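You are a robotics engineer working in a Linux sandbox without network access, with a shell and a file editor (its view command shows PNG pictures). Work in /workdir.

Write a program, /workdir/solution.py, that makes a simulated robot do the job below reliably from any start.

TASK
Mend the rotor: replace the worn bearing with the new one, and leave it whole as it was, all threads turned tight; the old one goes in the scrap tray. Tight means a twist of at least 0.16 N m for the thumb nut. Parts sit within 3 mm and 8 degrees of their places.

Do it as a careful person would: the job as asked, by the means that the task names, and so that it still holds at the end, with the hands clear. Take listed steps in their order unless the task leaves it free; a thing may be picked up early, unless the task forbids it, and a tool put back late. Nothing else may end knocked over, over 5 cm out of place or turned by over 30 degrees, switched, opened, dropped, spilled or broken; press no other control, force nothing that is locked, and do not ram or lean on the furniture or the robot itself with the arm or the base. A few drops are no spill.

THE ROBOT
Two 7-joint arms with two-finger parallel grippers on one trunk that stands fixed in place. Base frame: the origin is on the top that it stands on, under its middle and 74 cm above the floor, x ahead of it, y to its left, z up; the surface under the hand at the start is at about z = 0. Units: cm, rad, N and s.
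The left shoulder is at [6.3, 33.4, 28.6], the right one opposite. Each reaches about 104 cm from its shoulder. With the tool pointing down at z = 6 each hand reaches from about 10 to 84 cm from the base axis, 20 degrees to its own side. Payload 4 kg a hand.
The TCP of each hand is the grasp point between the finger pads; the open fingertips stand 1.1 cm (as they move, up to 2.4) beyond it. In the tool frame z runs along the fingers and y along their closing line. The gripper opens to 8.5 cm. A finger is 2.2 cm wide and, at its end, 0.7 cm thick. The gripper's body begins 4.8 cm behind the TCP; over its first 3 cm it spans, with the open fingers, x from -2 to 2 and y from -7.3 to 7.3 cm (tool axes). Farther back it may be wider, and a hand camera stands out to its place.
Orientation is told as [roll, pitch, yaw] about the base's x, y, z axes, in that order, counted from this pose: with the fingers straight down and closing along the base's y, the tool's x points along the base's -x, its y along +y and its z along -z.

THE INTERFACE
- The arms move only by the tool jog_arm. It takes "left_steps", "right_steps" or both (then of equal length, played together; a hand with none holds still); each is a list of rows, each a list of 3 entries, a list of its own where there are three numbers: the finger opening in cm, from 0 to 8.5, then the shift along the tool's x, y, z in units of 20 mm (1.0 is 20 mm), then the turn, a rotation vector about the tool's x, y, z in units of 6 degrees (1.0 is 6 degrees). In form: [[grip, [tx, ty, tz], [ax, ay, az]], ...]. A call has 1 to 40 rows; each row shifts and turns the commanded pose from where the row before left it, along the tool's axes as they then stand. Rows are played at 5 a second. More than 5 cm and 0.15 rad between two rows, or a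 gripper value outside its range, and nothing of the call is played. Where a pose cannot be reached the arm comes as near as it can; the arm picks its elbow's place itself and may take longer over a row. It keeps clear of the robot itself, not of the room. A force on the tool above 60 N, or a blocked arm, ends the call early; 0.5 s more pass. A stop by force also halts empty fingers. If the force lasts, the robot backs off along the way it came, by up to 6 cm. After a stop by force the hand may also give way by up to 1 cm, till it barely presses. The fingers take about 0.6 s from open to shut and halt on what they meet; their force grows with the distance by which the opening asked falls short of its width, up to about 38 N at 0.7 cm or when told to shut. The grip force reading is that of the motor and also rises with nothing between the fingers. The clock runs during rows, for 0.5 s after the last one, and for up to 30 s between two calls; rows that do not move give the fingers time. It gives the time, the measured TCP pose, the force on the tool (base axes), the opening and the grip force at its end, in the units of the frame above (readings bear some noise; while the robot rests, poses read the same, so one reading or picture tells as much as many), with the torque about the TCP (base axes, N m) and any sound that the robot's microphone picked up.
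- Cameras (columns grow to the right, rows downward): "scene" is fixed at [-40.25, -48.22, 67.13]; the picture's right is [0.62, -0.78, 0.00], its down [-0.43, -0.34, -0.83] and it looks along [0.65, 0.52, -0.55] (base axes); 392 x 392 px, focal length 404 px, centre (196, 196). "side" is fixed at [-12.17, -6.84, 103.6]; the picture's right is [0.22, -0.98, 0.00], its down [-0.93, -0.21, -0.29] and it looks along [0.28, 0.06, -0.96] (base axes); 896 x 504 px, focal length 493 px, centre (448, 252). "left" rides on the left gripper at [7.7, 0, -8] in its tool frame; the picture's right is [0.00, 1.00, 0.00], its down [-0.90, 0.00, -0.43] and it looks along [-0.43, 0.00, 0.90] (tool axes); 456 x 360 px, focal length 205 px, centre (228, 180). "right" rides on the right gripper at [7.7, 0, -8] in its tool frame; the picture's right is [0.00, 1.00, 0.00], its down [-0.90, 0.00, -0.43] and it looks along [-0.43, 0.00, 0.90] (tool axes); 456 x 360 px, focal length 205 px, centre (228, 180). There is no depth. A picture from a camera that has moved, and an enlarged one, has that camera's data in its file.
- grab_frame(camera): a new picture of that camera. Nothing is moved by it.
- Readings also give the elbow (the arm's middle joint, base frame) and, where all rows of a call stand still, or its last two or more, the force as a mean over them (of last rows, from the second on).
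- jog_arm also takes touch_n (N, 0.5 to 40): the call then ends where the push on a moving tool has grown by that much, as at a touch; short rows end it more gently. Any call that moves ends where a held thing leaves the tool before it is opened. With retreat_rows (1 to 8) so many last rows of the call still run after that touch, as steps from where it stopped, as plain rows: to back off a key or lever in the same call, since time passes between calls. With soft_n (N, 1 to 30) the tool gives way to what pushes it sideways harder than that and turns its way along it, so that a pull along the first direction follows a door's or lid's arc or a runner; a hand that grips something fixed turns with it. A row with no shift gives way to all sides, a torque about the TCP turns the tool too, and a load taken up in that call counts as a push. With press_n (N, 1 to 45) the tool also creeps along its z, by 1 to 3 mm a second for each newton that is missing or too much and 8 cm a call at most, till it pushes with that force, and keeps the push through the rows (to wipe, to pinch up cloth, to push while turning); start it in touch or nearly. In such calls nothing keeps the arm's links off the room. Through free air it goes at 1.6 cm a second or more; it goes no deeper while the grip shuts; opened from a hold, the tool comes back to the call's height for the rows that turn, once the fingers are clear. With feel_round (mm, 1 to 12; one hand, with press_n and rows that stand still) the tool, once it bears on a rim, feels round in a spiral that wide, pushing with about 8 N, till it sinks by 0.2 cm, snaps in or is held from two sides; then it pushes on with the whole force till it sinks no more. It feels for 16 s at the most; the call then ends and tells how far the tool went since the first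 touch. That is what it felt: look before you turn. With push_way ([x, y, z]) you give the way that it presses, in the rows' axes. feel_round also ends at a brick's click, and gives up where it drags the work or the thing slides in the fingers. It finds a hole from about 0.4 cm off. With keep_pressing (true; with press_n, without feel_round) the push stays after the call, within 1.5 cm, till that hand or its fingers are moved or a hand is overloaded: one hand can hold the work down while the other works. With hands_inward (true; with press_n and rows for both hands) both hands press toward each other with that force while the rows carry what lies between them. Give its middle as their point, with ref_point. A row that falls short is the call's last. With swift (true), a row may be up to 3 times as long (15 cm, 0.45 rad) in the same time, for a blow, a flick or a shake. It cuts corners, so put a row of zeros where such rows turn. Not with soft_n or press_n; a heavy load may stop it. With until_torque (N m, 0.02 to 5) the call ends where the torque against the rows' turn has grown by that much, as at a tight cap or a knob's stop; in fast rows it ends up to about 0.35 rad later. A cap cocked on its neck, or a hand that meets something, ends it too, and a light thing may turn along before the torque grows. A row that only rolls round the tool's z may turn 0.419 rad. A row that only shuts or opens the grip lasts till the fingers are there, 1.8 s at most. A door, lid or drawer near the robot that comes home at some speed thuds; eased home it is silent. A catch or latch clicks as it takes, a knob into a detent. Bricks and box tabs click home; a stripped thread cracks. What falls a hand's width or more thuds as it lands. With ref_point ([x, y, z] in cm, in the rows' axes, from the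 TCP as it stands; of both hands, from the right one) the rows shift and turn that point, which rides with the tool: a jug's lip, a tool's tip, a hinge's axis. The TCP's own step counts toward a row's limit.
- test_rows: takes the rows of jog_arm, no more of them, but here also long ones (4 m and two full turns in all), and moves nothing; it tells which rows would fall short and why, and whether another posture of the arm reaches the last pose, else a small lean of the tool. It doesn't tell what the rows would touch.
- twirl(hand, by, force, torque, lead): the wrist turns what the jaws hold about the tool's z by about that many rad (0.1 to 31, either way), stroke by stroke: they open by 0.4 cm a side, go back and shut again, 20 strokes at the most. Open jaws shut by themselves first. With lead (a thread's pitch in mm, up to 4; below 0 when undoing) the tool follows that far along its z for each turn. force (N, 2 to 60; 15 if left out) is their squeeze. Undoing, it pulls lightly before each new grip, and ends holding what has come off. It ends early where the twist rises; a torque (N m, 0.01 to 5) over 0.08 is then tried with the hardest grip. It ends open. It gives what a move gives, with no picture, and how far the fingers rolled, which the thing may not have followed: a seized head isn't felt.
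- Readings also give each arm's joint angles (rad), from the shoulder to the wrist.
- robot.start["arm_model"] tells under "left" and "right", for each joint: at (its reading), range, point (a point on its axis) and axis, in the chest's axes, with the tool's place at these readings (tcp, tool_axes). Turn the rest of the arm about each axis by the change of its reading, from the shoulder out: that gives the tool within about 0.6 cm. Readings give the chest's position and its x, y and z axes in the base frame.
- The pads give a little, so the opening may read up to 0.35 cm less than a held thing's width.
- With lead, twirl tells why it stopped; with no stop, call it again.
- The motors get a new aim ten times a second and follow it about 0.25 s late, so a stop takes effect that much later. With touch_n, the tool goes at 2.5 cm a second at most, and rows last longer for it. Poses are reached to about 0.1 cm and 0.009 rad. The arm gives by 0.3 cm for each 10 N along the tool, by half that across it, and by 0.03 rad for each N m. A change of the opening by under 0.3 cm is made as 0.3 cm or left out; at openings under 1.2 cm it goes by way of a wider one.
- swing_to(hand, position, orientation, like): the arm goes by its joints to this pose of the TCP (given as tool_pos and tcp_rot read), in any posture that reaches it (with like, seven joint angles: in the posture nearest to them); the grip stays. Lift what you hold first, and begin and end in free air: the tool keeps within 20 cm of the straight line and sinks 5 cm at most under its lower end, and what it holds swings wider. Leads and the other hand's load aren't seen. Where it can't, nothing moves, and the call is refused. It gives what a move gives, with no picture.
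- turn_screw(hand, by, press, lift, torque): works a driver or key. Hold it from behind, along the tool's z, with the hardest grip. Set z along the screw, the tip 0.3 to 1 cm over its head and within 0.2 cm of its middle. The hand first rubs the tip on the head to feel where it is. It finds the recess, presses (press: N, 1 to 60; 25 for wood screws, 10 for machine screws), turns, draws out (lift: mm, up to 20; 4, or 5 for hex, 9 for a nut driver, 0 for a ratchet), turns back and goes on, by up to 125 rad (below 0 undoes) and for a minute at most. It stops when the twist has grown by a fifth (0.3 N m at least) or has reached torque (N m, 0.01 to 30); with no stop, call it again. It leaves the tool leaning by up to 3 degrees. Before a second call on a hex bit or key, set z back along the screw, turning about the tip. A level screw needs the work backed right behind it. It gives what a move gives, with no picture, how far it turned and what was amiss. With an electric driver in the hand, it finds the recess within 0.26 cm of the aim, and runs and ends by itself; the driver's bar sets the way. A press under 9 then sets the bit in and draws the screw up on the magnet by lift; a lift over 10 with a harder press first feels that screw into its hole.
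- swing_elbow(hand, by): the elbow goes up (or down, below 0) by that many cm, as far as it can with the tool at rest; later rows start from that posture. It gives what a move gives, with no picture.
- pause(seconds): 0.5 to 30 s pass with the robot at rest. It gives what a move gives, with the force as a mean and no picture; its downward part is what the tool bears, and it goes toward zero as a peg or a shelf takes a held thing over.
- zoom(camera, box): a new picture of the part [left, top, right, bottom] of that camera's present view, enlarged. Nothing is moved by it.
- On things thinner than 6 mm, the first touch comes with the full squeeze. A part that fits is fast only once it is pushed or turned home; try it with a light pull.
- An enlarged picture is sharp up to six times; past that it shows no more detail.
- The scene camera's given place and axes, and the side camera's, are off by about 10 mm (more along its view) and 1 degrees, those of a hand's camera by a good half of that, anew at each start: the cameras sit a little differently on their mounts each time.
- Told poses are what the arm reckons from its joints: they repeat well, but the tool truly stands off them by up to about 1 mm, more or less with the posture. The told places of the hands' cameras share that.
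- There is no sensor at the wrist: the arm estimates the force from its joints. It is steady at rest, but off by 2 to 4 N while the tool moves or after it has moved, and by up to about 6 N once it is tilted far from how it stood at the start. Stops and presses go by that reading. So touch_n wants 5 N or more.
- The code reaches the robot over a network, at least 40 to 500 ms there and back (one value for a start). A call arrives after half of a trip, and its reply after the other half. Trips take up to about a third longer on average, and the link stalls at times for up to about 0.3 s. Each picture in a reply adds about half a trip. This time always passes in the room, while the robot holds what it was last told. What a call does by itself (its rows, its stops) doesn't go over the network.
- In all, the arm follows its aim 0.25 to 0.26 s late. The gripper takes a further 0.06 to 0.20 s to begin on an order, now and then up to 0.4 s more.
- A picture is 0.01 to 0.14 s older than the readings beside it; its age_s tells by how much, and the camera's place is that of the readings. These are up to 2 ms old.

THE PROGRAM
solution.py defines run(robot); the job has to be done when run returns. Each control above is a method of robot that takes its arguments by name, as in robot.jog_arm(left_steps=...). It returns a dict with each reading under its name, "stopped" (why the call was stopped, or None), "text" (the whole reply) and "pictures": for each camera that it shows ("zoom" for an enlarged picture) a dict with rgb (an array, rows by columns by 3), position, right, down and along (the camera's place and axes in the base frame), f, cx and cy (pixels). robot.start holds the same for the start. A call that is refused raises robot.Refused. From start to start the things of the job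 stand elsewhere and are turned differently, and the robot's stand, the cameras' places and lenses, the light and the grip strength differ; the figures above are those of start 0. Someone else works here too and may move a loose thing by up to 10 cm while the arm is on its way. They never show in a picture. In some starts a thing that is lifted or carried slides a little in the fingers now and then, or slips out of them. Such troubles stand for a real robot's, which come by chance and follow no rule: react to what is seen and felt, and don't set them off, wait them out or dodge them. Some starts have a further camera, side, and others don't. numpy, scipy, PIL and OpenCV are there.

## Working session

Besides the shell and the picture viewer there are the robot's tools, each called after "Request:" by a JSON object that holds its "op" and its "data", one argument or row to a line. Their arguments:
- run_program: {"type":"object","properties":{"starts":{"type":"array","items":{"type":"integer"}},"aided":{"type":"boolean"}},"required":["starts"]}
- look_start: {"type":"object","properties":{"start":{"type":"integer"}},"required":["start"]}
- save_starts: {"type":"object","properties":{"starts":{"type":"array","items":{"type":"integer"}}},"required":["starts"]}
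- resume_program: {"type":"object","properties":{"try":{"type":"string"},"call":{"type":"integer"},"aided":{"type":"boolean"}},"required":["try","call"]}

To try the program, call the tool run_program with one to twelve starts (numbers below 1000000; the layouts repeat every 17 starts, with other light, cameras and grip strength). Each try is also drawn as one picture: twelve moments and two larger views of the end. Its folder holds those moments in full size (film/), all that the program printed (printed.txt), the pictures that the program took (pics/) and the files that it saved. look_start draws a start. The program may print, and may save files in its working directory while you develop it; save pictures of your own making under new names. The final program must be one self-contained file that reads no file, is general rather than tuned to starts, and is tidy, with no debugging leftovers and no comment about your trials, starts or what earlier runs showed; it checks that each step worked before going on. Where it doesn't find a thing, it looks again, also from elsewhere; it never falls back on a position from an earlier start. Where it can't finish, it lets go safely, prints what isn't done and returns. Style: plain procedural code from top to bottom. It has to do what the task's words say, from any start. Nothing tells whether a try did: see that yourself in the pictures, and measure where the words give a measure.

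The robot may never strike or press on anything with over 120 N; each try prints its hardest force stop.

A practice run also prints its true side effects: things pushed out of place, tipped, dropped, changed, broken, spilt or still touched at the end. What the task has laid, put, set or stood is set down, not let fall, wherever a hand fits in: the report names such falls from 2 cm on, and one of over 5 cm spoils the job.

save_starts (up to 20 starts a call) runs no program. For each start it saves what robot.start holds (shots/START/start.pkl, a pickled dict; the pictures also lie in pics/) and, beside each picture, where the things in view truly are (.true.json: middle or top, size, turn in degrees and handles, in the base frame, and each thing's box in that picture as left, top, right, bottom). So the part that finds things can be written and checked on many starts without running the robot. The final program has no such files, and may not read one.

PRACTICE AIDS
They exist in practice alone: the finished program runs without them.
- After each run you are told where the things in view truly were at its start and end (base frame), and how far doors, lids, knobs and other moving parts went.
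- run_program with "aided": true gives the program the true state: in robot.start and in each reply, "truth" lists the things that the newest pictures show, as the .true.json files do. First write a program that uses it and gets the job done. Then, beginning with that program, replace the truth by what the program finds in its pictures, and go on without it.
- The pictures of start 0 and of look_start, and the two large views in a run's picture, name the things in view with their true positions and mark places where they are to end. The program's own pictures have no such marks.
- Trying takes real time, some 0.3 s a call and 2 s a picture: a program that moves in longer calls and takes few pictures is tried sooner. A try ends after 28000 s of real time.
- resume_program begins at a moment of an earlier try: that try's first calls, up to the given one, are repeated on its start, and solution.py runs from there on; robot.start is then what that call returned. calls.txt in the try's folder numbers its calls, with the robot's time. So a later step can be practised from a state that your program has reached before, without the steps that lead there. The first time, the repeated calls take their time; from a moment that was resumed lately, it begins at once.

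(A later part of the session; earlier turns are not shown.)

Request:
{"op": "run_program", "data": {
  "starts": [0,3,12,13,16,6],
  "aided": true
}}

```text
start 0: the program ran to its end; ended at 805 s after 483 calls; force stops 0; side effects: none; picture: runs/013_start0/film.png
truly, at the start (base frame, cm): new bearing middle [7.6, -20.1, 0.6], turned -156.0 degrees; wash arm middle [9.8, -5.0, 6.0], turned -90.0 degrees; spacer middle [9.8, -5.0, 8.3], turned -90.0 degrees; slide ring middle [9.8, -5.0, 9.7], turned -90.0 degrees; rinse arm middle [9.8, -5.0, 11.3], turned -65.0 degrees; thumb nut middle [9.8, -5.0, 13.1], turned -90.0 degrees; worn bearing middle [9.8, -5.0, 4.1], turned -90.0 degrees; scrap tray top [24.9, 25.9, 0.4], turned -76.0 degrees; leaflet middle [47.8, 3.0, 13.3], turned -95.0 degrees; lid middle [50.3, -55.0, 10.6], turned -84.0 degrees; soda crystals tub middle [50.3, -55.0, 5.4], turned -84.0 degrees
truly, at the end (base frame, cm): new bearing middle [9.8, -5.0, 4.1], turned 175.0 degrees; wash arm middle [9.8, -5.1, 6.0], turned -90.0 degrees; spacer middle [9.8, -5.0, 8.3], turned 163.0 degrees; slide ring middle [9.8, -5.0, 9.7], turned -167.0 degrees; rinse arm middle [9.9, -5.0, 11.3], turned 166.0 degrees; thumb nut middle [9.8, -5.0, 13.1], turned 69.0 degrees; worn bearing middle [24.9, 26.2, 1.0], turned -30.0 degrees; scrap tray top [24.9, 25.9, 0.4], turned -76.0 degrees; scrap tray middle [24.9, 25.9, 1.3], turned -76.0 degrees; leaflet middle [47.8, 3.0, 13.3], turned -95.0 degrees
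Stopped: the rinse arm doesn't point as it did.
Not done: check the rotor.

start 3: the program ran to its end; ended at 275 s after 166 calls; force stops 0; side effects: none; picture: runs/013_start3/film.png
truly, at the start (base frame, cm): new bearing middle [33.1, -32.7, 0.6], turned -63.0 degrees; wash arm middle [10.5, -24.9, 6.0], turned -45.0 degrees; spacer middle [10.5, -24.9, 8.3], turned -45.0 degrees; slide ring middle [10.5, -24.9, 9.7], turned -45.0 degrees; rinse arm middle [10.5, -24.9, 11.3], turned -20.0 degrees; thumb nut middle [10.5, -24.9, 13.1], turned -45.0 degrees; worn bearing middle [10.5, -24.9, 4.1], turned -45.0 degrees; scrap tray top [16.9, -10.1, 0.4], turned 177.0 degrees; leaflet middle [43.7, -6.2, 13.3], turned -51.0 degrees; lid middle [74.5, -31.6, 10.6], turned -39.0 degrees
truly, at the end (base frame, cm): new bearing middle [33.1, -32.7, 0.6], turned -63.0 degrees; wash arm middle [10.5, -24.9, 6.0], turned -45.0 degrees; spacer middle [10.5, -24.9, 8.3], turned -45.0 degrees; slide ring middle [10.5, -24.9, 9.7], turned -45.0 degrees; rinse arm middle [10.5, -24.9, 11.3], turned -20.0 degrees; thumb nut middle [10.5, -24.9, 13.8], turned -17.0 degrees; worn bearing middle [10.5, -24.9, 4.1], turned -45.0 degrees; scrap tray top [16.9, -10.1, 0.4], turned 177.0 degrees; scrap tray middle [16.9, -10.1, 1.3], turned 177.0 degrees; leaflet middle [45.1, -5.1, 13.3], turned -49.0 degrees
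Stopped: a part has slipped.
Not done: undo the thumb nut; lay the thumb nut aside; lay the rinse arm aside; lay the slide ring aside; lay the spacer aside; lay the wash arm aside; put the worn bearing in the scrap tray; fit the new bearing; fit the wash arm; fit the spacer; fit the slide ring; fit the rinse arm; start the thumb nut; tighten the thumb nut; check the rotor.

start 12: the program ran to its end; ended at 467 s after 261 calls; force stops 0; side effects: none; picture: runs/013_start12/film.png
truly, at the start (base frame, cm): new bearing middle [3.5, -8.3, 0.6], turned 48.0 degrees; wash arm middle [3.4, 17.8, 6.0], turned -135.0 degrees; spacer middle [3.4, 17.8, 8.3], turned -135.0 degrees; slide ring middle [3.4, 17.8, 9.7], turned -146.0 degrees; rinse arm middle [3.4, 17.8, 11.3], turned -133.0 degrees; thumb nut middle [3.4, 17.8, 13.1], turned -135.0 degrees; worn bearing middle [3.4, 17.8, 4.1], turned -135.0 degrees; scrap tray top [31.6, 32.6, 0.4], turned -149.0 degrees; leaflet middle [36.5, 1.2, 13.3], turned -147.0 degrees; scrap tray middle [31.6, 32.6, 1.3], turned -149.0 degrees
truly, at the end (base frame, cm): new bearing middle [3.5, -8.3, 0.6], turned 48.0 degrees; wash arm middle [19.3, 23.8, 1.3], turned -75.0 degrees; spacer middle [27.4, 19.8, 1.0], turned -135.0 degrees; slide ring middle [15.4, 13.8, 0.4], turned -139.0 degrees; rinse arm middle [-8.5, 19.9, 1.3], turned 76.0 degrees; thumb nut middle [11.4, 7.8, 0.9], turned -127.0 degrees; worn bearing middle [31.9, 32.6, 1.0], turned -165.0 degrees; scrap tray top [31.6, 32.6, 0.4], turned -149.0 degrees; leaflet middle [37.2, 1.0, 13.3], turned -146.0 degrees; lid middle [-3.3, -46.2, 10.6], turned -129.0 degrees; soda crystals tub middle [-3.3, -46.2, 5.4], turned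 -129.0 degrees
Stopped: the hand can't get at the new bearing.
Not done: fit the new bearing; fit the wash arm; fit the spacer; fit the slide ring; fit the rinse arm; start the thumb nut; tighten the thumb nut; check the rotor.

start 13: the program ran to its end; ended at 64 s after 72 calls; force stops 0; side effects: none; picture: runs/013_start13/film.png
truly, at the start (base frame, cm): new bearing middle [22.0, -21.3, 0.6], turned 120.0 degrees; wash arm middle [9.8, 0.0, 6.0], turned -90.0 degrees; spacer middle [9.8, 0.0, 8.3], turned -90.0 degrees; slide ring middle [9.8, 0.0, 9.7], turned -90.0 degrees; rinse arm middle [9.8, 0.0, 11.3], turned -65.0 degrees; thumb nut middle [9.8, 0.0, 13.1], turned -90.0 degrees; scrap tray top [28.7, 26.5, 0.4], turned -66.0 degrees; leaflet middle [50.5, -7.4, 13.3], turned -89.0 degrees; scrap tray middle [28.7, 26.5, 1.3], turned -66.0 degrees
truly, at the end (base frame, cm): new bearing middle [22.0, -21.3, 0.6], turned 120.0 degrees; wash arm middle [9.8, 0.0, 6.0], turned -90.0 degrees; spacer middle [9.8, 0.0, 8.3], turned -90.0 degrees; slide ring middle [9.8, 0.0, 9.7], turned -90.0 degrees; rinse arm middle [9.8, 0.0, 11.3], turned -65.0 degrees; thumb nut middle [9.8, 0.0, 13.1], turned -90.0 degrees; scrap tray top [28.7, 26.5, 0.4], turned -66.0 degrees; scrap tray middle [28.7, 26.5, 1.3], turned -66.0 degrees; leaflet middle [50.5, -7.4, 13.3], turned -89.0 degrees
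Stopped: row 1 steps farther than a row can; nothing moved.
Not done: undo the thumb nut; lay the thumb nut aside; lay the rinse arm aside; lay the slide ring aside; lay the spacer aside; lay the wash arm aside; put the worn bearing in the scrap tray; fit the new bearing; fit the wash arm; fit the spacer; fit the slide ring; fit the rinse arm; start the thumb nut; tighten the thumb nut; check the rotor.

start 16: the program ran to its end; ended at 330 s after 224 calls; force stops 0; side effects: none; picture: runs/013_start16/film.png
truly, at the start (base frame, cm): new bearing middle [14.8, 6.6, 0.6], turned -117.0 degrees; wash arm middle [10.2, -5.0, 6.0], turned 90.0 degrees; slide ring middle [10.2, -5.0, 9.7], turned 90.0 degrees; rinse arm middle [10.2, -5.0, 11.3], turned 115.0 degrees; thumb nut middle [10.2, -5.0, 13.1], turned 90.0 degrees; scrap tray top [3.1, -19.3, 0.4], turned 85.0 degrees
truly, at the end (base frame, cm): new bearing middle [14.8, 6.6, 0.6], turned -117.0 degrees; wash arm middle [10.2, -5.0, 6.0], turned 90.0 degrees; slide ring middle [-7.9, -25.0, 0.4], turned 45.0 degrees; rinse arm middle [20.3, -27.0, 1.3], turned 106.0 degrees; thumb nut middle [14.3, -25.1, 0.9], turned 107.0 degrees; scrap tray top [3.1, -19.3, 0.4], turned 85.0 degrees; scrap tray middle [3.1, -19.3, 1.3], turned 85.0 degrees; leaflet middle [-18.5, 7.3, 13.3], turned 99.0 degrees
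Stopped: the hand can't get at the wash arm.
Not done: lay the wash arm aside; put the worn bearing in the scrap tray; fit the new bearing; fit the wash arm; fit the spacer; fit the slide ring; fit the rinse arm; start the thumb nut; tighten the thumb nut; check the rotor.

start 6: the program ran to its end; ended at 285 s after 168 calls; force stops 0; side effects: none; picture: runs/013_start6/film.png
truly, at the start (base frame, cm): new bearing middle [-0.2, 9.5, 0.6], turned -90.0 degrees; wash arm middle [15.2, 10.0, 6.0], turned 90.0 degrees; slide ring middle [15.2, 10.0, 9.7], turned 90.0 degrees; rinse arm middle [15.2, 10.0, 11.3], turned 115.0 degrees; thumb nut middle [15.2, 10.0, 13.1], turned 90.0 degrees; scrap tray top [4.2, -15.8, 0.4], turned 101.0 degrees
truly, at the end (base frame, cm): new bearing middle [-0.2, 9.5, 0.6], turned -90.0 degrees; wash arm middle [15.2, 10.0, 6.0], turned 90.0 degrees; spacer middle [15.2, 10.0, 8.3], turned 90.0 degrees; slide ring middle [15.2, 10.0, 9.7], turned 90.0 degrees; rinse arm middle [28.8, 5.1, 1.3], turned 90.0 degrees; thumb nut middle [1.2, 18.0, 0.9], turned 80.0 degrees; worn bearing middle [15.2, 10.0, 4.1], turned 90.0 degrees; scrap tray top [4.2, -15.8, 0.4], turned 101.0 degrees; scrap tray middle [4.2, -15.8, 1.3], turned 101.0 degrees
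The rinse arm has slipped from the fingers.
Stopped: the hand can't get at the rinse arm.
Not done: lay the rinse arm aside; lay the slide ring aside; lay the spacer aside; lay the wash arm aside; put the worn bearing in the scrap tray; fit the new bearing; fit the wash arm; fit the spacer; fit the slide ring; fit the rinse arm; start the thumb nut; tighten the thumb nut; check the rotor.
```

```bash
cd /workdir; cat > dev/lg.sh <<'E'
#!/bin/bash
# lg.sh RUN from to width
f=$(ls -d /workdir/runs/$1*|head -1)/log.txt
awk -v a=${2:-0} -v b=${3:-99999} '$1+0>=a && $1+0<=b' $f | sed -e 's/  \+/ /g; s/\[ /[/g; s/<hold /</g; s/TRUE/T/g; s/thumb nut/nut/g; s/rinse arm/rinse/g; s/wash arm/wash/g; s/slide ring/ring/g; s/ bearing//g; s/<view [a-z]*>, //; s/<(24,)>/all/; s/ tilt 0//; s/\. \]/]/g' | cut -c1-${4:-190}
E
chmod +x dev/lg.sh; dev/lg.sh 013_start0 45 330 | grep -v "approach(.*)) -> " | grep -v "approach(<[^>]*>, \[[^]]*\], [^,]*, \[[a-z,]*\]) ->" | head -130
```

```text
 47.8 #33 elbow [16.91, 20.61, 67.3] -> [14.4, 20.7, 68.0] dp [0.05 -0.06 0.01] dt 1.6 [1.02 0.37 -0.6 1.87 0.25 0.98 1.34] ['left hand out of reach, approached as far as the arm can: row 1'
 48.9 #34 approach(<nut t0 a0 s0>, [9.79 -4.98 16.4 ], [-205.45 -220.45 -190.45 -235.45 -175.45], [rotor], 0) -> -175.45 q=[1.05 0.4 -0.56 1.91 0.27 0.91 1.32]
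 48.9 #35 find_face(nut, [9.79 -4.98 13.9 ], 1.00) -> [9.78 -5.13 13.9 ] T [9.8, -5.0, 13.1] yaw -90.0
 48.9 #35 arm_yaw([<view left>,<view left>,<view left>], rinse, [9.78 -5.01 12.1 ]) -> -65.00 T [9.8, -5.0, 11.3] yaw -65.0
 48.9 #35 arm_yaw([<view left>,<view left>,<view left>], wash, [9.78 -5.01 7.3 ]) -> -90.00 T [9.8, -5.0, 6.0] yaw -90.0
 48.9 #35 end survey -> None S=[9.78 -5.01 0] T [9.8, -5.0, 13.1] yaw -90.0 fault=[0.13 -0.72 0.66 -0.05 0.54 0.24] rinse -65.0 T [9.8, -5.0, 11.3] yaw -65.0 tilt 0 wash -90.0 T [9.8, -5.0, 
 48.9 #35 plan()
 48.9 #35 locate(new, [[7.58 -20.25 1.2 ],[7.08 -20.27 1.2 ],[48.37 -55.06 1.2 ]])
 51.0 #37 test: (row 2: the arm would meet the other arm; short by 1.2 cm and 0.0 rad; no clear posture reaches the last pose 
 51.0 #38 test: (row 2: the arm would meet the other arm; short by 1.2 cm and 0.0 rad; no clear posture reaches the last pose 
 55.7 #41 elbow [14.89, 10.68, 63.1] -> [12.2, 10.99, 63.9] dp [-0. 0.06 0.05] dt 1.6 [1.32 0.58 -0.28 1.3 0.16 1.28 1.19] ['left hand out of reach, approached as far as the arm can: row 1']
 56.8 #43 find_face(new, [7.58 -20.25 1.2 ], 13) -> [7.47 -20.13 1.2 ] T [7.6, -20.1, 0.6] yaw -156.0
 56.8 #43 locate(scrap tray, [[25.3 26.37 2.6 ],[25.06 26.8 2.6 ],[25.15 27.28 2.6 ]])
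 65.6 #48 tray_outline([25.3 26.37 2.6 ]) -> None T [24.9, 25.9, 1.3] yaw -76.0
 69.3 #52 tray_outline([25.3 26.37 2.6 ]) -> <place [25.04 25.97 2.6 ] 103.6> T [24.9, 25.9, 1.3] yaw -76.0
 69.3 #52 update_map() -> None 
 69.3 #53 choose_hold(wash) -> <wash t0 a-3.8 s0> 
 69.3 #54 choose_hold(rinse) -> <rinse t0 a0 s0> 
 69.3 #55 choose_hold(ring) -> <ring t0 a0 s0> 
 69.3 #56 choose_hold(spacer) -> <spacer t0 a0 s0> 
 69.3 #58 choose_hold(worn) -> <worn t-30 a0 s0> 
 69.3 #60 choose_hold(new) -> <new t-30 a0 s0> 
 69.3 #61 approach(<nut t0 a0 s0>, [9.78 -5.01 13.9 ], <(7,)>, [rotor]) -> -24.32 q=[1.25 -0.4 0.15 2.37 0.07 1.16 -0.95]
 69.3 #64 choose_strokes() -> None <nut t0 a0 s0> [-194.32 25.68]
 69.3 #65 choose_spot(wash) -> None <place [17.78 6.99 2.6 ] 315.0>
 83.2 #69 approach(<ring t0 a0 s0>, [25.71 -24.82 0.8 ], all, [nut,rinse,ring], 2.00) -> 345.00 q=[1.27 0.97 0.05 1.18 -0.06 1. -0.95]
 87.2 #71 lower(2.40) -> 0.01 p=[25.55 -24.75 2.41] F=[1.1 -0.7 0.3] M=[0.15 0.2 0.15] w=0.0 g=30.2 
 89.4 #72 feel_table([25.71 -24.82 2]) -> True 
 89.4 #73 choose_spot(rinse) -> None <place [21.78 -21.01 2] 270.0>
 89.4 #74 choose_spot(nut) -> None <place [23.78 12.99 1.7 ] 90.0>
 89.4 #75 choose_spot(ring) -> None <place [1.78 -15.01 0.8 ] 0.0>
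 89.4 #76 test: (row 1: the arm would meet the other arm; short by 0.6 cm and 0.0 rad; no clear posture reaches the last pose 
 89.4 #77 test: (row 1: the arm would meet the other arm; short by 0.6 cm and 0.0 rad; no clear posture reaches the last pose 
 89.4 #78 test: (row 1: the arm would meet the other arm; short by 0.6 cm and 0.017 rad; no clear posture reaches the last pos
 89.4 #79 test: (row 2: the arm would meet the other arm; short by 0.6 cm and 0.017 rad; no clear posture reaches the last pos
 89.4 #80 test: (row 1: the arm would meet the other arm; short by 0.6 cm and 0.017 rad; no clear posture reaches the last pos
 89.4 #81 test: (row 2: the arm would meet the other arm; short by 0.6 cm and 0.0 rad; no clear posture reaches the last pose 
 89.4 #82 test: (row 2: the arm would meet the other arm; short by 1.4 cm and 0.07 rad; no clear posture reaches the last pose
 89.4 #83 test: (row 2: the arm would meet the other arm; short by 1.4 cm and 0.017 rad; no clear posture reaches the last pos
 89.4 #84 test: (row 3: the arm would meet the other arm; short by 1.0 cm and 0.052 rad; no clear posture reaches the last pos
 89.4 #85 test: (row 3: the arm would meet the other arm; short by 1.0 cm and 0.035 rad; no clear posture reaches the last pos
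 89.4 #86 test: (row 2: the arm would meet the other arm; short by 1.1 cm and 0.017 rad; no clear posture reaches the last pos
 89.4 #87 test: (row 2: the arm would meet the other arm; short by 1.3 cm and 0.017 rad; no clear posture reaches the last pos
 89.4 #88 test: (row 3: the arm would meet the other arm; short by 0.9 cm and 0.035 rad; no clear posture reaches the last pos
 89.4 #89 test: (row 3: the arm would meet the other arm; short by 1.0 cm and 0.035 rad; no clear posture reaches the last pos
 89.4 #90 test: (row 3: the arm would meet the other arm; short by 1.1 cm and 0.052 rad; no clear posture reaches the last pos
 89.4 #91 test: (row 3: the arm would meet the other arm; short by 1.2 cm and 0.035 rad; no clear posture reaches the last pos
 89.4 #92 test: (row 4: the arm would meet the other arm; short by 1.3 cm and 0.07 rad; another posture of the arm reaches the
 89.4 #93 test: (row 4: the arm would meet the other arm; short by 1.4 cm and 0.087 rad; another posture of the arm reaches th
 89.4 #94 test: (row 9: the arm would meet the other arm; short by 1.0 cm and 0.035 rad; no clear posture reaches the last pos
 89.4 #95 test: (row 9: the arm would meet the other arm; short by 0.8 cm and 0.052 rad; no clear posture reaches the last pos
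 89.4 #96 test: (row 1: the arm would meet the other arm; short by 0.6 cm and 0.0 rad; no clear posture reaches the last pose 
 89.4 #97 test: (row 1: the arm would meet the other arm; short by 0.6 cm and 0.0 rad; no clear posture reaches the last pose 
 89.4 #98 test: (row 1: the arm would meet the other arm; short by 0.6 cm and 0.017 rad; no clear posture reaches the last pos
 89.4 #99 test: (row 2: the arm would meet the other arm; short by 0.6 cm and 0.017 rad; no clear posture reaches the last pos
 89.4 #100 test: (row 1: the arm would meet the other arm; short by 0.6 cm and 0.017 rad; no clear posture reaches the last pos
 89.4 #101 test: (row 2: the arm would meet the other arm; short by 0.6 cm and 0.0 rad; no clear posture reaches the last pose 
 89.4 #102 test: (row 2: the arm would meet the other arm; short by 1.4 cm and 0.07 rad; no clear posture reaches the last pose
 89.4 #103 test: (row 2: the arm would meet the other arm; short by 1.4 cm and 0.017 rad; no clear posture reaches the last pos
 89.4 #104 test: (row 3: the arm would meet the other arm; short by 1.0 cm and 0.052 rad; no clear posture reaches the last pos
 89.4 #105 test: (row 3: the arm would meet the other arm; short by 1.0 cm and 0.035 rad; no clear posture reaches the last pos
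 89.4 #106 test: (row 2: the arm would meet the other arm; short by 1.1 cm and 0.017 rad; no clear posture reaches the last pos
 89.4 #107 test: (row 2: the arm would meet the other arm; short by 1.3 cm and 0.017 rad; no clear posture reaches the last pos
 89.4 #108 test: (row 3: the arm would meet the other arm; short by 0.9 cm and 0.035 rad; no clear posture reaches the last pos
 89.4 #109 test: (row 3: the arm would meet the other arm; short by 1.0 cm and 0.035 rad; no clear posture reaches the last pos
 89.4 #110 test: (row 3: the arm would meet the other arm; short by 1.1 cm and 0.052 rad; no clear posture reaches the last pos
 89.4 #111 test: (row 3: the arm would meet the other arm; short by 1.2 cm and 0.035 rad; no clear posture reaches the last pos
 89.4 #112 test: (row 4: the arm would meet the other arm; short by 1.3 cm and 0.07 rad; another posture of the arm reaches the
 89.4 #113 test: (row 4: the arm would meet the other arm; short by 1.4 cm and 0.087 rad; another posture of the arm reaches th
 89.4 #114 test: (row 9: the arm would meet the other arm; short by 1.0 cm and 0.035 rad; no clear posture reaches the last pos
 89.4 #115 test: (row 9: the arm would meet the other arm; short by 0.8 cm and 0.052 rad; no clear posture reaches the last pos
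 89.4 #116 test: (row 1: the arm would meet the other arm; short by 0.6 cm and 0.0 rad; no clear posture reaches the last pose 
 89.4 #117 test: (row 1: the arm would meet the other arm; short by 0.6 cm and 0.0 rad; no clear posture reaches the last pose 
 89.4 #118 test: (row 1: the arm would meet the other arm; short by 0.6 cm and 0.017 rad; no clear posture reaches the last pos
 89.4 #119 test: (row 2: the arm would meet the other arm; short by 0.6 cm and 0.017 rad; no clear posture reaches the last pos
 89.4 #120 test: (row 1: the arm would meet the other arm; short by 0.6 cm and 0.017 rad; no clear posture reaches the last pos
 89.4 #121 test: (row 2: the arm would meet the other arm; short by 0.6 cm and 0.0 rad; no clear posture reaches the last pose 
 89.4 #122 test: (row 2: the arm would meet the other arm; short by 1.4 cm and 0.07 rad; no clear posture reaches the last pose
 89.4 #123 test: (row 2: the arm would meet the other arm; short by 1.4 cm and 0.017 rad; no clear posture reaches the last pos
 89.4 #124 test: (row 3: the arm would meet the other arm; short by 1.0 cm and 0.052 rad; no clear posture reaches the last pos
 89.4 #125 test: (row 3: the arm would meet the other arm; short by 1.0 cm and 0.035 rad; no clear posture reaches the last pos
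 89.4 #126 test: (row 2: the arm would meet the other arm; short by 1.1 cm and 0.017 rad; no clear posture reaches the last pos
 89.4 #127 test: (row 2: the arm would meet the other arm; short by 1.3 cm and 0.017 rad; no clear posture reaches the last pos
 89.4 #128 test: (row 3: the arm would meet the other arm; short by 0.9 cm and 0.035 rad; no clear posture reaches the last pos
 89.4 #129 test: (row 3: the arm would meet the other arm; short by 1.0 cm and 0.035 rad; no clear posture reaches the last pos
 89.4 #130 test: (row 3: the arm would meet the other arm; short by 1.1 cm and 0.052 rad; no clear posture reaches the last pos
 89.4 #131 test: (row 3: the arm would meet the other arm; short by 1.2 cm and 0.035 rad; no clear posture reaches the last pos
 89.4 #132 test: (row 4: the arm would meet the other arm; short by 1.3 cm and 0.07 rad; another posture of the arm reaches the
 89.4 #133 test: (row 4: the arm would meet the other arm; short by 1.4 cm and 0.087 rad; another posture of the arm reaches th
 89.4 #134 test: (row 9: the arm would meet the other arm; short by 1.0 cm and 0.035 rad; no clear posture reaches the last pos
 89.4 #135 test: (row 9: the arm would meet the other arm; short by 0.8 cm and 0.052 rad; no clear posture reaches the last pos
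 126.7 #140 elbow [22.7, 30.8, 67.19] -> [21.32, 29.81, 67.71] dp [0.14 -0.01 0.04] dt 1.5 [0.25 0.39 -0.68 1.86 0.29 0.99 1.3 ] ['left hand out of reach, approached as far as the arm can: r
 128.4 #141 approach(<ring t0 a0 s0>, [33.62 6.56 0.8 ], all, [nut,rinse,ring], 2.00) -> 225.00 q=[0.43 0.66 -0.47 2.05 0.55 0.56 1.07]
 132.3 #143 lower(2.40) -> -0.01 p=[33.8 6.52 2.39] F=[0.5 -1.8 1] M=[0.2 0.07 0.08] w=0.0 g=30.3 
 134.8 #144 feel_table([33.62 6.56 2]) -> True 
 134.8 #145 choose_spot(spacer) -> None <place [29.78 6.99 2] 225.0>
 134.8 #145 end plan -> None 
 134.8 #145 undo_nut()
 139.6 #148 approach(<nut t0 a0 s0>, [9.78 -5.01 13.9 ], -84.32, [rotor], 2.00) -> -84.32 q=[1.23 0.37 -0.31 1.92 0.14 0.88 -0.14]
 142.2 #149 turn_hand([9.78 -5.01 15.9 ], -84.32, -194.32) -> -194.32 
 146.1 #151 grip(<nut t0 a0 s0>) -> True p=[9.78 -5.04 14.85] F=[1.1 -0.2 1.6] M=[0.04 0.27 0.3 ] w=3.28 g=38.0 T [9.8, -5.0, 13.1] yaw -90.0
 150.3 #152 turn_hand([9.78 -5.01 13.9 ], -194.32, 25.68) -> 25.68 p=[9.77 -5.01 14.91] F=[-0.2 -1.7 -3] M=[0.1 -0.07 0] w=3.28 g=37.5 T [9.8, -5.0, 13.2] yaw 130.0
 153.0 #154 nut_is_free() -> False p=[9.77 -5.01 14.91] F=[0. -1.3 -4.1] M=[0.12 -0.03 0] w=3.28 g=37.7 T [9.8, -5.0, 13.2] yaw 130.0
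 154.5 #155 let_go() -> None Mz=0.19 scrap tray: T [24.9, 25.9, 1.3] yaw -76.0
 158.7 #156 turn_hand([9.78 -5.01 13.99], 25.68, -194.32) -> -194.32 
 160.7 #157 grip(<nut t0 a0 s0>) -> True p=[9.82 -5.03 14.95] F=[-1. -0.3 0.3] M=[0.11 -0.18 0.04] w=3.36 g=38.0 T [9.8, -5.0, 13.2] yaw 130.0
 164.9 #158 turn_hand([9.78 -5.01 13.99], -194.32, 25.68) -> 25.68 p=[9.72 -5.03 15] F=[-1.6 1.7 -1.9] M=[0.24 -0.15 0.12] w=3.36 g=37.8 T [9.8, -5.0, 13.2] yaw -10.0
 167.6 #160 nut_is_free() -> False p=[9.72 -5.02 15] F=[-3. -1.5 -3] M=[0.26 -0.08 0.12] w=3.36 g=37.7 T [9.8, -5.0, 13.2] yaw -10.0
 169.6 #161 let_go() -> None Mz=0.19 scrap tray: T [24.9, 25.9, 1.3] yaw -76.0
 173.9 #162 turn_hand([9.78 -5.01 14.08], 25.68, -194.32) -> -194.32 
 175.7 #163 grip(<nut t0 a0 s0>) -> True p=[9.8 -5.02 15.15] F=[0. -0.5 1] M=[0.02 0.11 0] w=3.4 g=37.9 T [9.8, -5.0, 13.2] yaw -10.0
 179.9 #164 turn_hand([9.78 -5.01 14.08], -194.32, 25.68) -> 25.68 p=[9.75 -5.02 15.22] F=[-1.3 -1. -1.8] M=[0.22 -0.24 0.09] w=3.4 g=37.4 T [9.8, -5.0, 13.3] yaw -150.0
 182.5 #166 nut_is_free() -> False p=[9.75 -5.02 15.22] F=[-1.2 -0.4 -3.2] M=[0.24 -0.19 0.13] w=3.4 g=37.8 T [9.8, -5.0, 13.3] yaw -150.0
 183.8 #167 let_go() -> None Mz=0.04 scrap tray: T [24.9, 25.9, 1.3] yaw -76.0
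 188.0 #168 turn_hand([9.78 -5.01 14.18], 25.68, -194.32) -> -194.32 
 190.1 #169 grip(<nut t0 a0 s0>) -> True p=[9.77 -5.03 15.36] F=[1.5 -2.1 -0.2] M=[0.28 0.16 0.1 ] w=3.28 g=37.7 T [9.8, -5.0, 13.3] yaw -150.0
 194.3 #170 turn_hand([9.78 -5.01 14.18], -194.32, 25.68) -> 25.68 p=[9.76 -5.01 15.45] F=[0.6 -0.9 -0.8] M=[0.2 -0.08 0.06] w=3.28 g=37.3 T [9.8, -5.0, 13.4] yaw 70.0
 196.9 #172 nut_is_free() -> False p=[9.76 -5.01 15.45] F=[0.2 -0.6 -1.6] M=[0.18 -0.07 0.09] w=3.28 g=37.6 T [9.8, -5.0, 13.4] yaw 70.0
 198.5 #173 let_go() -> None Mz=0.06 scrap tray: T [24.9, 25.9, 1.3] yaw -76.0
 202.7 #174 turn_hand([9.78 -5.01 14.27], 25.68, -194.32) -> -194.32 
 204.6 #175 grip(<nut t0 a0 s0>) -> True p=[9.78 -5.04 15.46] F=[0.1 -1.5 1.2] M=[0.3 -0.05 0.01] w=3.36 g=37.6 T [9.8, -5.0, 13.4] yaw 70.0
 208.8 #176 turn_hand([9.78 -5.01 14.27], -194.32, 25.68) -> 25.68 p=[9.77 -4.99 15.56] F=[0.9 -1.6 -3.2] M=[0.08 -0.02 -0.07] w=3.36 g=37.3 T [9.8, -5.0, 13.5] yaw -70.0
 211.4 #178 nut_is_free() -> False p=[9.77 -4.99 15.56] F=[0.3 -0.5 -4.5] M=[0.08 -0.02 -0.05] w=3.36 g=37.3 T [9.8, -5.0, 13.5] yaw -70.0
 212.9 #179 let_go() -> None Mz=0.16 scrap tray: T [24.9, 25.9, 1.3] yaw -76.0
 217.2 #180 turn_hand([9.78 -5.01 14.36], 25.68, -194.32) -> -194.32 
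 219.0 #181 grip(<nut t0 a0 s0>) -> True p=[9.79 -5.04 15.66] F=[0.4 -2. 0.3] M=[0.18 0.06 0.13] w=3.4 g=37.9 T [9.8, -5.0, 13.5] yaw -70.0
 223.3 #182 turn_hand([9.78 -5.01 14.36], -194.32, 25.68) -> 25.68 p=[9.76 -5. 15.74] F=[0. -1.3 -3] M=[0.12 -0.13 0.18] w=3.4 g=37.1 T [9.8, -5.0, 13.6] yaw 150.0
 225.9 #184 nut_is_free() -> False p=[9.77 -5.01 15.74] F=[-0.7 -0.2 -4.5] M=[0.13 -0.17 0.19] w=3.4 g=37.8 T [9.8, -5.0, 13.6] yaw 150.0
 227.4 #185 let_go() -> None Mz=0.07 scrap tray: T [24.9, 25.9, 1.3] yaw -76.0
 231.6 #186 turn_hand([9.78 -5.01 14.45], 25.68, -194.32) -> -194.32 
```

```bash
cd /workdir; dev/lg.sh 013_start0 270 900 200| grep -v "approach(" | grep -v "turn_hand(.*-> [-0-9.]* *$" | grep -v elbow | sed -e 's/M=\[[^]]*\]//; s/g=[0-9.]*//' | head -150
```

```text
 270.0 #202 nut_is_free() -> False p=[9.73 -5.02 16.21] F=[0.1 -2.8 -5.4]  w=3.4  T [9.8, -5.0, 13.9] yaw 90.0
 271.3 #203 let_go() -> None Mz=0.04 scrap tray: T [24.9, 25.9, 1.3] yaw -76.0
 276.9 #205 grip(<nut t0 a0 s0>) -> True p=[9.81 -5.04 16.28] F=[0.8 0. -1.1]  w=3.28  T [9.8, -5.0, 13.9] yaw 90.0
 281.1 #206 turn_hand([9.78 -5.01 14.73], -194.32, 25.68) -> 25.68 p=[9.74 -5.02 16.4 ] F=[0.6 -1. -0.4]  w=3.28  T [9.8, -5.0, 14.0] yaw -50.0
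 284.3 #208 nut_is_free() -> True p=[9.78 -5.02 17.59] F=[0.1 -0.6 -2.3]  w=3.28  T [9.8, -5.0, 15.2] yaw -50.0
 284.3 #208 carry(nut, lay_aside)
 284.3 #208 lay_aside()
 295.4 #215 lower(2.62) -> 0.59 p=[23.7 13. 3.21] F=[0.5 -1.2 0.7]  w=3.28  T [23.7, 13.0, 0.9] yaw -31.0
 296.9 #216 let_go() -> None Mz=0.03 nut: T [23.8, 13.0, 0.9] yaw -31.0
 296.9 #216 end lay_aside -> True 
 296.9 #216 carry(rinse, lay_aside)
 296.9 #216 take(rinse)
 305.6 #222 arm_yaw([<view left>], rinse, [9.78 -5.01 12.1 ], -65.00, 12) -> -64.50 T [9.8, -5.0, 11.3] yaw -65.0
 310.9 #225 grip(<rinse t0 a0 s0>) -> True p=[9.69 -5.06 12.89] F=[1.4 -0.4 0.7]  w=3.4  T [9.7, -5.1, 11.4] yaw -65.0
 312.8 #226 lay_aside()
 322.5 #231 lower(2.77) -> 0.04 p=[21.67 -21.05 2.81] F=[1.5 -0.6 -1.5]  w=3.4  T [21.7, -21.1, 1.3] yaw -91.0
 324.5 #232 let_go() -> None Mz=0.07 rinse: T [21.7, -21.1, 1.3] yaw -91.0
 324.5 #232 end lay_aside -> True 
 324.5 #232 carry(ring, lay_aside)
 324.5 #232 take(ring)
 337.3 #239 grip(<ring t0 a0 s0>) -> True p=[9.72 -4.92 11.69] F=[0.3 0.2 1.8]  w=4.0  T [9.8, -5.0, 9.7] yaw -90.0
 339.4 #240 lay_aside()
 350.9 #246 lower(2.37) -> 0.03 p=[1.77 -14.97 2.4 ] F=[-0.1 -1.5 1.3]  w=4.0  T [1.9, -15.0, 0.4] yaw -45.0
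 352.3 #247 let_go() -> None Mz=0.06 ring: T [1.9, -15.0, 0.4] yaw -45.0
 352.3 #247 end lay_aside -> True 
 352.3 #247 carry(spacer, lay_aside)
 352.3 #247 take(spacer)
 363.0 #254 grip(<spacer t0 a0 s0>) -> True p=[9.81 -4.98 10.33] F=[1.7 -0.7 1.7]  w=2.6  T [9.8, -5.0, 8.3] yaw -90.0
 366.1 #255 lay_aside()
 377.6 #261 lower(2.98) -> 0.07 p=[29.83 6.96 3.05] F=[0.4 -2.4 0.6]  w=2.6  T [29.9, 7.0, 1.0] yaw 149.0
 378.9 #262 let_go() -> None Mz=0.16 spacer: T [29.9, 7.0, 1.0] yaw 149.0
 378.9 #262 end lay_aside -> True 
 378.9 #262 carry(wash, lay_aside)
 378.9 #262 take(wash)
 387.0 #268 arm_yaw([<view left>], wash, [9.78 -5.01 7.3 ], -90.00, 12) -> -89.50 T [9.8, -5.0, 6.0] yaw -90.0
 393.0 #271 grip(<wash t0 a-3.8 s0>) -> True p=[9.77 -8.82 7.43] F=[2.5 -1. -0.2]  w=3.32  T [9.8, -5.0, 6.0] yaw -90.0
 395.7 #272 lay_aside()
 404.8 #277 lower(2.78) -> -0.06 p=[20.45 4.32 2.72] F=[0.1 -1.1 -3.4]  w=3.32  T [17.8, 7.0, 1.3] yaw -46.0
 406.2 #278 let_go() -> None Mz=0.16 wash: T [17.8, 7.0, 1.3] yaw -45.0
 406.2 #278 end lay_aside -> True 
 406.2 #278 carry(worn, scrap)
 406.2 #278 take(worn)
 421.8 #286 grip(<worn t-30 a0 s0>) -> True p=[10.34 -5.22 6.04] F=[-0.1 -0.4 0.3]  w=4.04  T [9.8, -5.0, 4.1] yaw -90.0
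 424.5 #287 scrap()
 424.5 #287 locate(scrap tray, [[25.04 25.97 2.6 ]])
 430.9 #292 tray_outline([25.04 25.97 2.6 ]) -> <place [24.95 26.16 2.6 ] 103.4> T [24.9, 25.9, 1.3] yaw -76.0
 441.3 #297 lower(3.00) -> -0.08 p=[25.34 26.57 2.92] F=[0.3 -0.9 0.1]  w=4.04  T [24.9, 26.1, 1.0] yaw -30.0
 442.6 #298 let_go() -> None Mz=0.07 worn: T [24.9, 26.2, 1.0] yaw -30.0
 442.6 #298 locate(scrap tray, [[24.91 26.14 1.52]])
 449.1 #303 tray_outline([24.91 26.14 1.52]) -> <place [24.93 26. 2.6 ] 103.7> T [24.9, 25.9, 1.3] yaw -76.0
 449.1 #303 find_face(worn, [24.93 26. 1.6 ], 5) -> [24.82 26.15 1.6 ] T [24.9, 26.2, 1.0] yaw -30.0
 449.1 #303 end scrap -> True 
 449.1 #303 carry(new, mount)
 449.1 #303 take(new)
 459.5 #309 find_face(new, [7.47 -20.13 1.2 ], 1.50) -> [7.54 -20.17 1.2 ] T [7.6, -20.1, 0.6] yaw -156.0
 465.5 #312 grip(<new t-30 a0 s0>) -> True p=[8.07 -20.09 2.57] F=[0. -1.4 0.2]  w=4.12  T [7.6, -20.2, 0.6] yaw -155.0
 467.6 #313 mount()
 471.5 #317 find_face(new, [9.72 -5.05 18.06], 1.00) -> [9.86 -5.12 18.06] T [9.8, -5.1, 17.5] yaw 175.0
 481.2 #320 lower(6.10) -> -0.04 p=[10.26 -5.15 6.06] F=[1.5 -0.9 0.5]  w=4.12  T [9.8, -5.0, 4.1] yaw 175.0
 482.6 #321 let_go() -> None Mz=0.01 new: T [9.8, -5.0, 4.1] yaw 175.0
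 482.6 #321 end mount -> True 
 482.6 #321 carry(wash, mount)
 482.6 #321 take(wash)
 492.6 #327 find_face(wash, [17.75 7. 2.6 ], 1.50) -> [17.69 7.14 2.6 ] T [17.8, 7.0, 1.3] yaw -45.0
 492.6 #328 arm_yaw([<view left>], wash, [17.69 7.14 2.6 ], -44.78, 12) -> -45.78 T [17.8, 7.0, 1.3] yaw -45.0
 499.0 #331 grip(<wash t0 a-3.8 s0>) -> True p=[20.31 4.38 2.81] F=[0.7 -1.5 1.5]  w=3.32  T [17.8, 7.0, 1.3] yaw -45.0
 501.1 #332 mount()
 505.2 #336 find_face(wash, [9.66 -4.99 19.36], 1.00) -> [9.68 -4.92 19.36] T [9.7, -5.2, 18.0] yaw -90.0
 516.3 #340 lower(7.48) -> 0.03 p=[9.78 -8.72 7.51] F=[-0.6 -0.9 -3]  w=3.32  T [9.8, -5.1, 6.0] yaw -90.0
 517.8 #341 let_go() -> None Mz=0.02 wash: T [9.8, -5.1, 6.0] yaw -90.0
 517.8 #341 end mount -> True 
 517.8 #341 carry(spacer, mount)
 517.8 #341 take(spacer)
 524.1 #346 find_face(spacer, [29.83 6.96 2], 1.50) -> [29.88 6.93 2] T [29.9, 7.0, 1.0] yaw 149.0
 529.3 #349 grip(<spacer t0 a0 s0>) -> True p=[29.96 6.97 2.98] F=[-1.1 -0.9 -0.7]  w=2.6  T [29.9, 7.0, 1.0] yaw 150.0
 531.4 #350 mount()
 535.9 #354 find_face(spacer, [9.83 -5.05 18.36], 1.00) -> [9.86 -4.99 18.36] T [9.9, -5.1, 17.4] yaw -136.0
 543.9 #357 lower(10.28) -> 0.01 p=[9.76 -5.03 10.29] F=[1.6 -1.4 -0.3]  w=2.6  T [9.8, -5.1, 8.3] yaw -136.0
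 545.4 #358 let_go() -> None Mz=0.02 spacer: T [9.8, -5.1, 8.3] yaw -136.0
 545.4 #358 end mount -> True 
 545.4 #358 carry(ring, mount)
 545.4 #358 take(ring)
 551.5 #363 find_face(ring, [1.77 -14.97 0.8 ], 1.50) -> [1.86 -14.96 0.8 ] T [1.9, -15.0, 0.4] yaw -45.0
 557.3 #366 grip(<ring t0 a0 s0>) -> True p=[1.86 -14.99 2.42] F=[0.1 -1. -0.1]  w=4.0  T [1.9, -15.0, 0.4] yaw -45.0
 559.7 #367 mount()
 563.6 #371 find_face(ring, [9.73 -4.98 17.89], 1.00) -> [9.69 -4.94 17.89] T [9.8, -5.0, 17.4] yaw -45.0
 570.8 #374 lower(11.67) -> 0.07 p=[9.82 -5.06 11.74] F=[0.7 -1.1 1.7]  w=4.0  T [9.9, -5.0, 9.7] yaw -45.0
 572.1 #375 let_go() -> None Mz=0.0 ring: T [9.9, -5.0, 9.7] yaw -45.0
 572.1 #375 end mount -> True 
 572.1 #375 carry(rinse, mount)
 572.1 #375 take(rinse)
 578.8 #380 find_face(rinse, [21.67 -21.05 2], 1.50) -> [21.7 -21.1 2] T [21.7, -21.1, 1.3] yaw -91.0
 578.8 #381 arm_yaw([<view left>], rinse, [21.7 -21.1 2], 269.90, 12) -> 269.40 T [21.7, -21.1, 1.3] yaw -91.0
 585.6 #384 grip(<rinse t0 a0 s0>) -> True p=[21.65 -21.15 2.85] F=[0.4 -0.6 2.5]  w=3.4  T [21.7, -21.1, 1.3] yaw -91.0
 587.8 #385 mount()
 591.6 #389 find_face(rinse, [9.82 -5.04 18.76], 1.00) -> [9.81 -4.96 18.76] T [9.8, -5.0, 18.0] yaw -65.0 tilt 1
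 598.7 #392 lower(12.87) -> 0.10 p=[9.77 -5.06 12.97] F=[1.2 -0.9 -1.2]  w=3.4  T [9.8, -5.0, 11.4] yaw -65.0 tilt 1
 600.0 #393 let_go() -> None Mz=0.02 rinse: T [9.8, -5.0, 11.3] yaw -65.0
 600.0 #393 end mount -> True 
 600.0 #393 carry(nut, start_nut)
 600.0 #393 take(nut)
 605.8 #398 find_face(nut, [23.7 12.99 1.7 ], 1.50) -> [23.76 13. 1.7 ] T [23.8, 13.0, 0.9] yaw -31.0
 611.7 #401 grip(<nut t0 a0 s0>) -> True p=[23.76 12.92 2.57] F=[1.6 0.1 -1.5]  w=3.28  T [23.8, 13.0, 0.9] yaw -31.0
 613.9 #402 start_nut()
 619.2 #406 find_face(nut, [9.73 -5.07 18.58], 1.00) -> [9.57 -5.04 18.58] T [9.8, -5.1, 17.8] yaw 70.0
 626.2 #410 lower(15.74) -> 0.59 p=[9.94 -5. 16.33] F=[-0.3 0.1 0.6]  w=3.28  T [9.9, -5.0, 14.6] yaw 70.0
 631.5 #412 turn_hand([9.94 -5. 15.21], 25.68, -194.32, until_torque=0.50) -> -194.32 p=[9.82 -5.03 16] F=[-5.1 0.4 0.3]  w=3.28  T [9.9, -5.0, 14.3] yaw -150.0
 634.5 #414 nut_is_free() -> True p=[10.02 -5. 17.16] F=[-0.1 -0.1 -2.8]  w=3.28  T [10.1, -5.0, 15.4] yaw -150.0
 638.8 #415 turn_hand([9.81 -5.03 16.23], -194.32, 25.68) -> 25.68 p=[9.93 -5.01 17.3 ] F=[0.5 -0.8 -0.7]  w=3.28  T [10.0, -5.0, 15.6] yaw 70.0
 643.7 #418 lower(15.74) -> 0.68 p=[10.06 -5.02 16.42] F=[0.3 -0.9 -0.1]  w=3.28  T [10.1, -5.0, 14.7] yaw 70.0
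 643.7 #418 end start_nut -> False 
 643.7 #418 start_nut()
 650.6 #424 find_face(nut, [9.77 -5.02 18.56], 1.00) -> [9.53 -5. 18.56] T [9.7, -5.0, 17.8] yaw 70.0
 658.8 #428 lower(15.74) -> -0.03 p=[9.83 -4.98 15.71] F=[0.5 -0.8 1.1]  w=3.28  T [9.8, -5.0, 14.0] yaw 70.0
 664.2 #430 turn_hand([9.83 -4.98 14.59], 25.68, -194.32, until_torque=0.50) -> -194.32 p=[9.72 -5.01 15.62] F=[-5.2 2. 7.3]  w=3.28  T [9.8, -5.0, 13.9] yaw -150.0
 668.4 #433 nut_is_free() -> False p=[9.72 -5.01 15.63] F=[-4.2 -2.2 -1.7]  w=3.28  T [9.8, -5.0, 13.9] yaw -150.0
 670.2 #434 let_go() -> None Mz=0.2 nut: T [9.8, -5.0, 13.9] yaw -150.0
 670.2 #434 end start_nut -> True 
 670.2 #434 tighten_nut()
 676.2 #436 grip(<nut t0 a0 s0>) -> True p=[9.98 -4.92 15.62] F=[-1. 1.9 -1]  w=3.36  T [9.8, -5.0, 13.9] yaw -150.0
 680.8 #437 turn_hand([9.78 -5.01 14.7 ], 25.68, -194.32, still=2, until_torque=0.35) -> -194.32 p=[9.55 -4.98 15.5 ] F=[-9.6 1.1 0.2]  w=3.36  T [9.8, -5.0, 13.8] yaw -10.0
 682.6 #438 let_go() -> None Mz=0.04 nut: T [9.8, -5.0, 13.8] yaw -11.0
 688.3 #440 grip(<nut t0 a0 s0>) -> True p=[9.95 -4.92 15.44] F=[0. 0.9 -0.3]  w=3.36  T [9.8, -5.0, 13.8] yaw -11.0
 696.2 #441 turn_hand([9.78 -5.01 14.61], 25.68, -194.32, still=2, until_torque=0.35) -> -194.32 p=[9.58 -4.98 15.38] F=[-9.6 0.8 2.4]  w=3.36  T [9.8, -5.0, 13.7] yaw 129.0
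 698.0 #442 let_go() -> None Mz=-0.02 nut: T [9.8, -5.0, 13.7] yaw 128.0
 703.6 #444 grip(<nut t0 a0 s0>) -> True p=[9.98 -4.89 15.34] F=[-2.6 -0.1 -0.6]  w=3.32  T [9.8, -5.0, 13.7] yaw 129.0
 710.3 #445 turn_hand([9.78 -5.01 14.52], 25.68, -194.32, still=2, until_torque=0.35) -> -194.32 p=[9.55 -4.96 15.25] F=[-9.4 1.6 -1.2]  w=3.28  T [9.8, -5.0, 13.6] yaw -92.0
 712.0 #446 let_go() -> None Mz=0.07 nut: T [9.8, -5.0, 13.6] yaw -92.0
 718.0 #448 grip(<nut t0 a0 s0>) -> True p=[10.01 -4.92 15.13] F=[-0.1 0.9 1.8]  w=3.36  T [9.8, -5.0, 13.6] yaw -92.0
 723.5 #449 turn_hand([9.78 -5.01 14.42], 25.68, -194.32, still=2, until_torque=0.35) -> -194.32 p=[9.54 -4.97 15.05] F=[-8.1 0. 0.2]  w=3.36  T [9.8, -5.0, 13.5] yaw 48.0
 725.1 #450 let_go() -> None Mz=0.06 nut: T [9.8, -5.0, 13.5] yaw 48.0
 731.3 #452 grip(<nut t0 a0 s0>) -> True p=[10.01 -4.87 14.99] F=[-1.6 2. -0.1]  w=3.36  T [9.8, -5.0, 13.5] yaw 48.0
 735.9 #453 turn_hand([9.78 -5.01 14.33], 25.68, -194.32, still=2, until_torque=0.35) -> -194.32 p=[9.53 -4.97 14.94] F=[-10.5 1. 1]  w=3.36  T [9.8, -5.0, 13.4] yaw -173.0
 737.8 #454 let_go() -> None Mz=0.02 nut: T [9.8, -5.0, 13.4] yaw -173.0
 744.0 #456 grip(<nut t0 a0 s0>) -> True p=[9.99 -4.91 14.81] F=[-1.5 0.4 -0.2]  w=3.32  T [9.8, -5.0, 13.4] yaw -173.0
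 748.5 #457 turn_hand([9.78 -5.01 14.24], 25.68, -194.32, still=2, until_torque=0.35) -> -194.32 p=[9.51 -4.97 14.74] F=[-7.8 2.7 0.9]  w=3.32  T [9.8, -5.0, 13.3] yaw -33.0
 750.4 #458 let_go() -> None Mz=0.13 nut: T [9.8, -5.0, 13.3] yaw -33.0
 756.0 #460 grip(<nut t0 a0 s0>) -> True p=[10.03 -4.89 14.67] F=[-0.4 2.9 -0.1]  w=3.36  T [9.8, -5.0, 13.3] yaw -33.0
 760.6 #461 turn_hand([9.78 -5.01 14.15], 25.68, -194.32, still=2, until_torque=0.35) -> -194.32 p=[9.5 -4.94 14.6 ] F=[-8.9 1. 2.9]  w=3.36  T [9.8, -5.0, 13.2] yaw 107.0
 762.3 #462 let_go() -> None Mz=0.14 nut: T [9.8, -5.0, 13.2] yaw 106.0
 768.5 #464 grip(<nut t0 a0 s0>) -> True p=[10. -4.9 14.55] F=[-0.1 1.6 -0.6]  w=3.32  T [9.8, -5.0, 13.2] yaw 106.0
 773.1 #465 turn_hand([9.78 -5.01 14.06], 25.68, -194.32, still=2, until_torque=0.35) -> -194.32 p=[9.56 -4.98 14.47] F=[-9.1 0.1 0.7]  w=3.32  T [9.8, -5.0, 13.1] yaw -116.0
 775.0 #466 let_go() -> None Mz=0.15 nut: T [9.8, -5.0, 13.1] yaw -116.0
 780.8 #468 grip(<nut t0 a0 s0>) -> True p=[9.97 -4.91 14.35] F=[-1.3 2.8 0.1]  w=3.32  T [9.8, -5.0, 13.1] yaw -115.0
 785.4 #469 !! jog_arm ['stopped in row 13 (left hand): the torque grew by the amount asked; the commanded pose is now the measured one']
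 785.4 #469 turn_hand([9.78 -5.01 13.97], 25.68, -194.32, still=2, until_torque=0.35) -> -141.21 p=[9.58 -5.17 14.4 ] F=[1.6 0. -0.9]  w=3.28  T [9.8, -5.0, 13.1] yaw 82.0
 786.9 #470 let_go() -> None Mz=-0.08 nut: T [9.8, -5.0, 13.1] yaw 82.0
 788.9 #471 grip(<nut t0 a0 s0>) -> True p=[9.58 -5.17 14.41] F=[2. -0.8 -0.4]  w=3.28  T [9.8, -5.0, 13.1] yaw 82.0
 790.4 #472 turn_hand([9.78 -5.01 13.9 ], -141.21, -149.21, still=2) -> -149.21 p=[9.59 -5.13 14.42] F=[-3.7 -5.7 -11.2]  w=3.28  T [9.8, -5.0, 13.1] yaw 76.0
 792.1 #473 let_go() -> None Mz=0.09 nut: T [9.8, -5.0, 13.1] yaw 76.0
```

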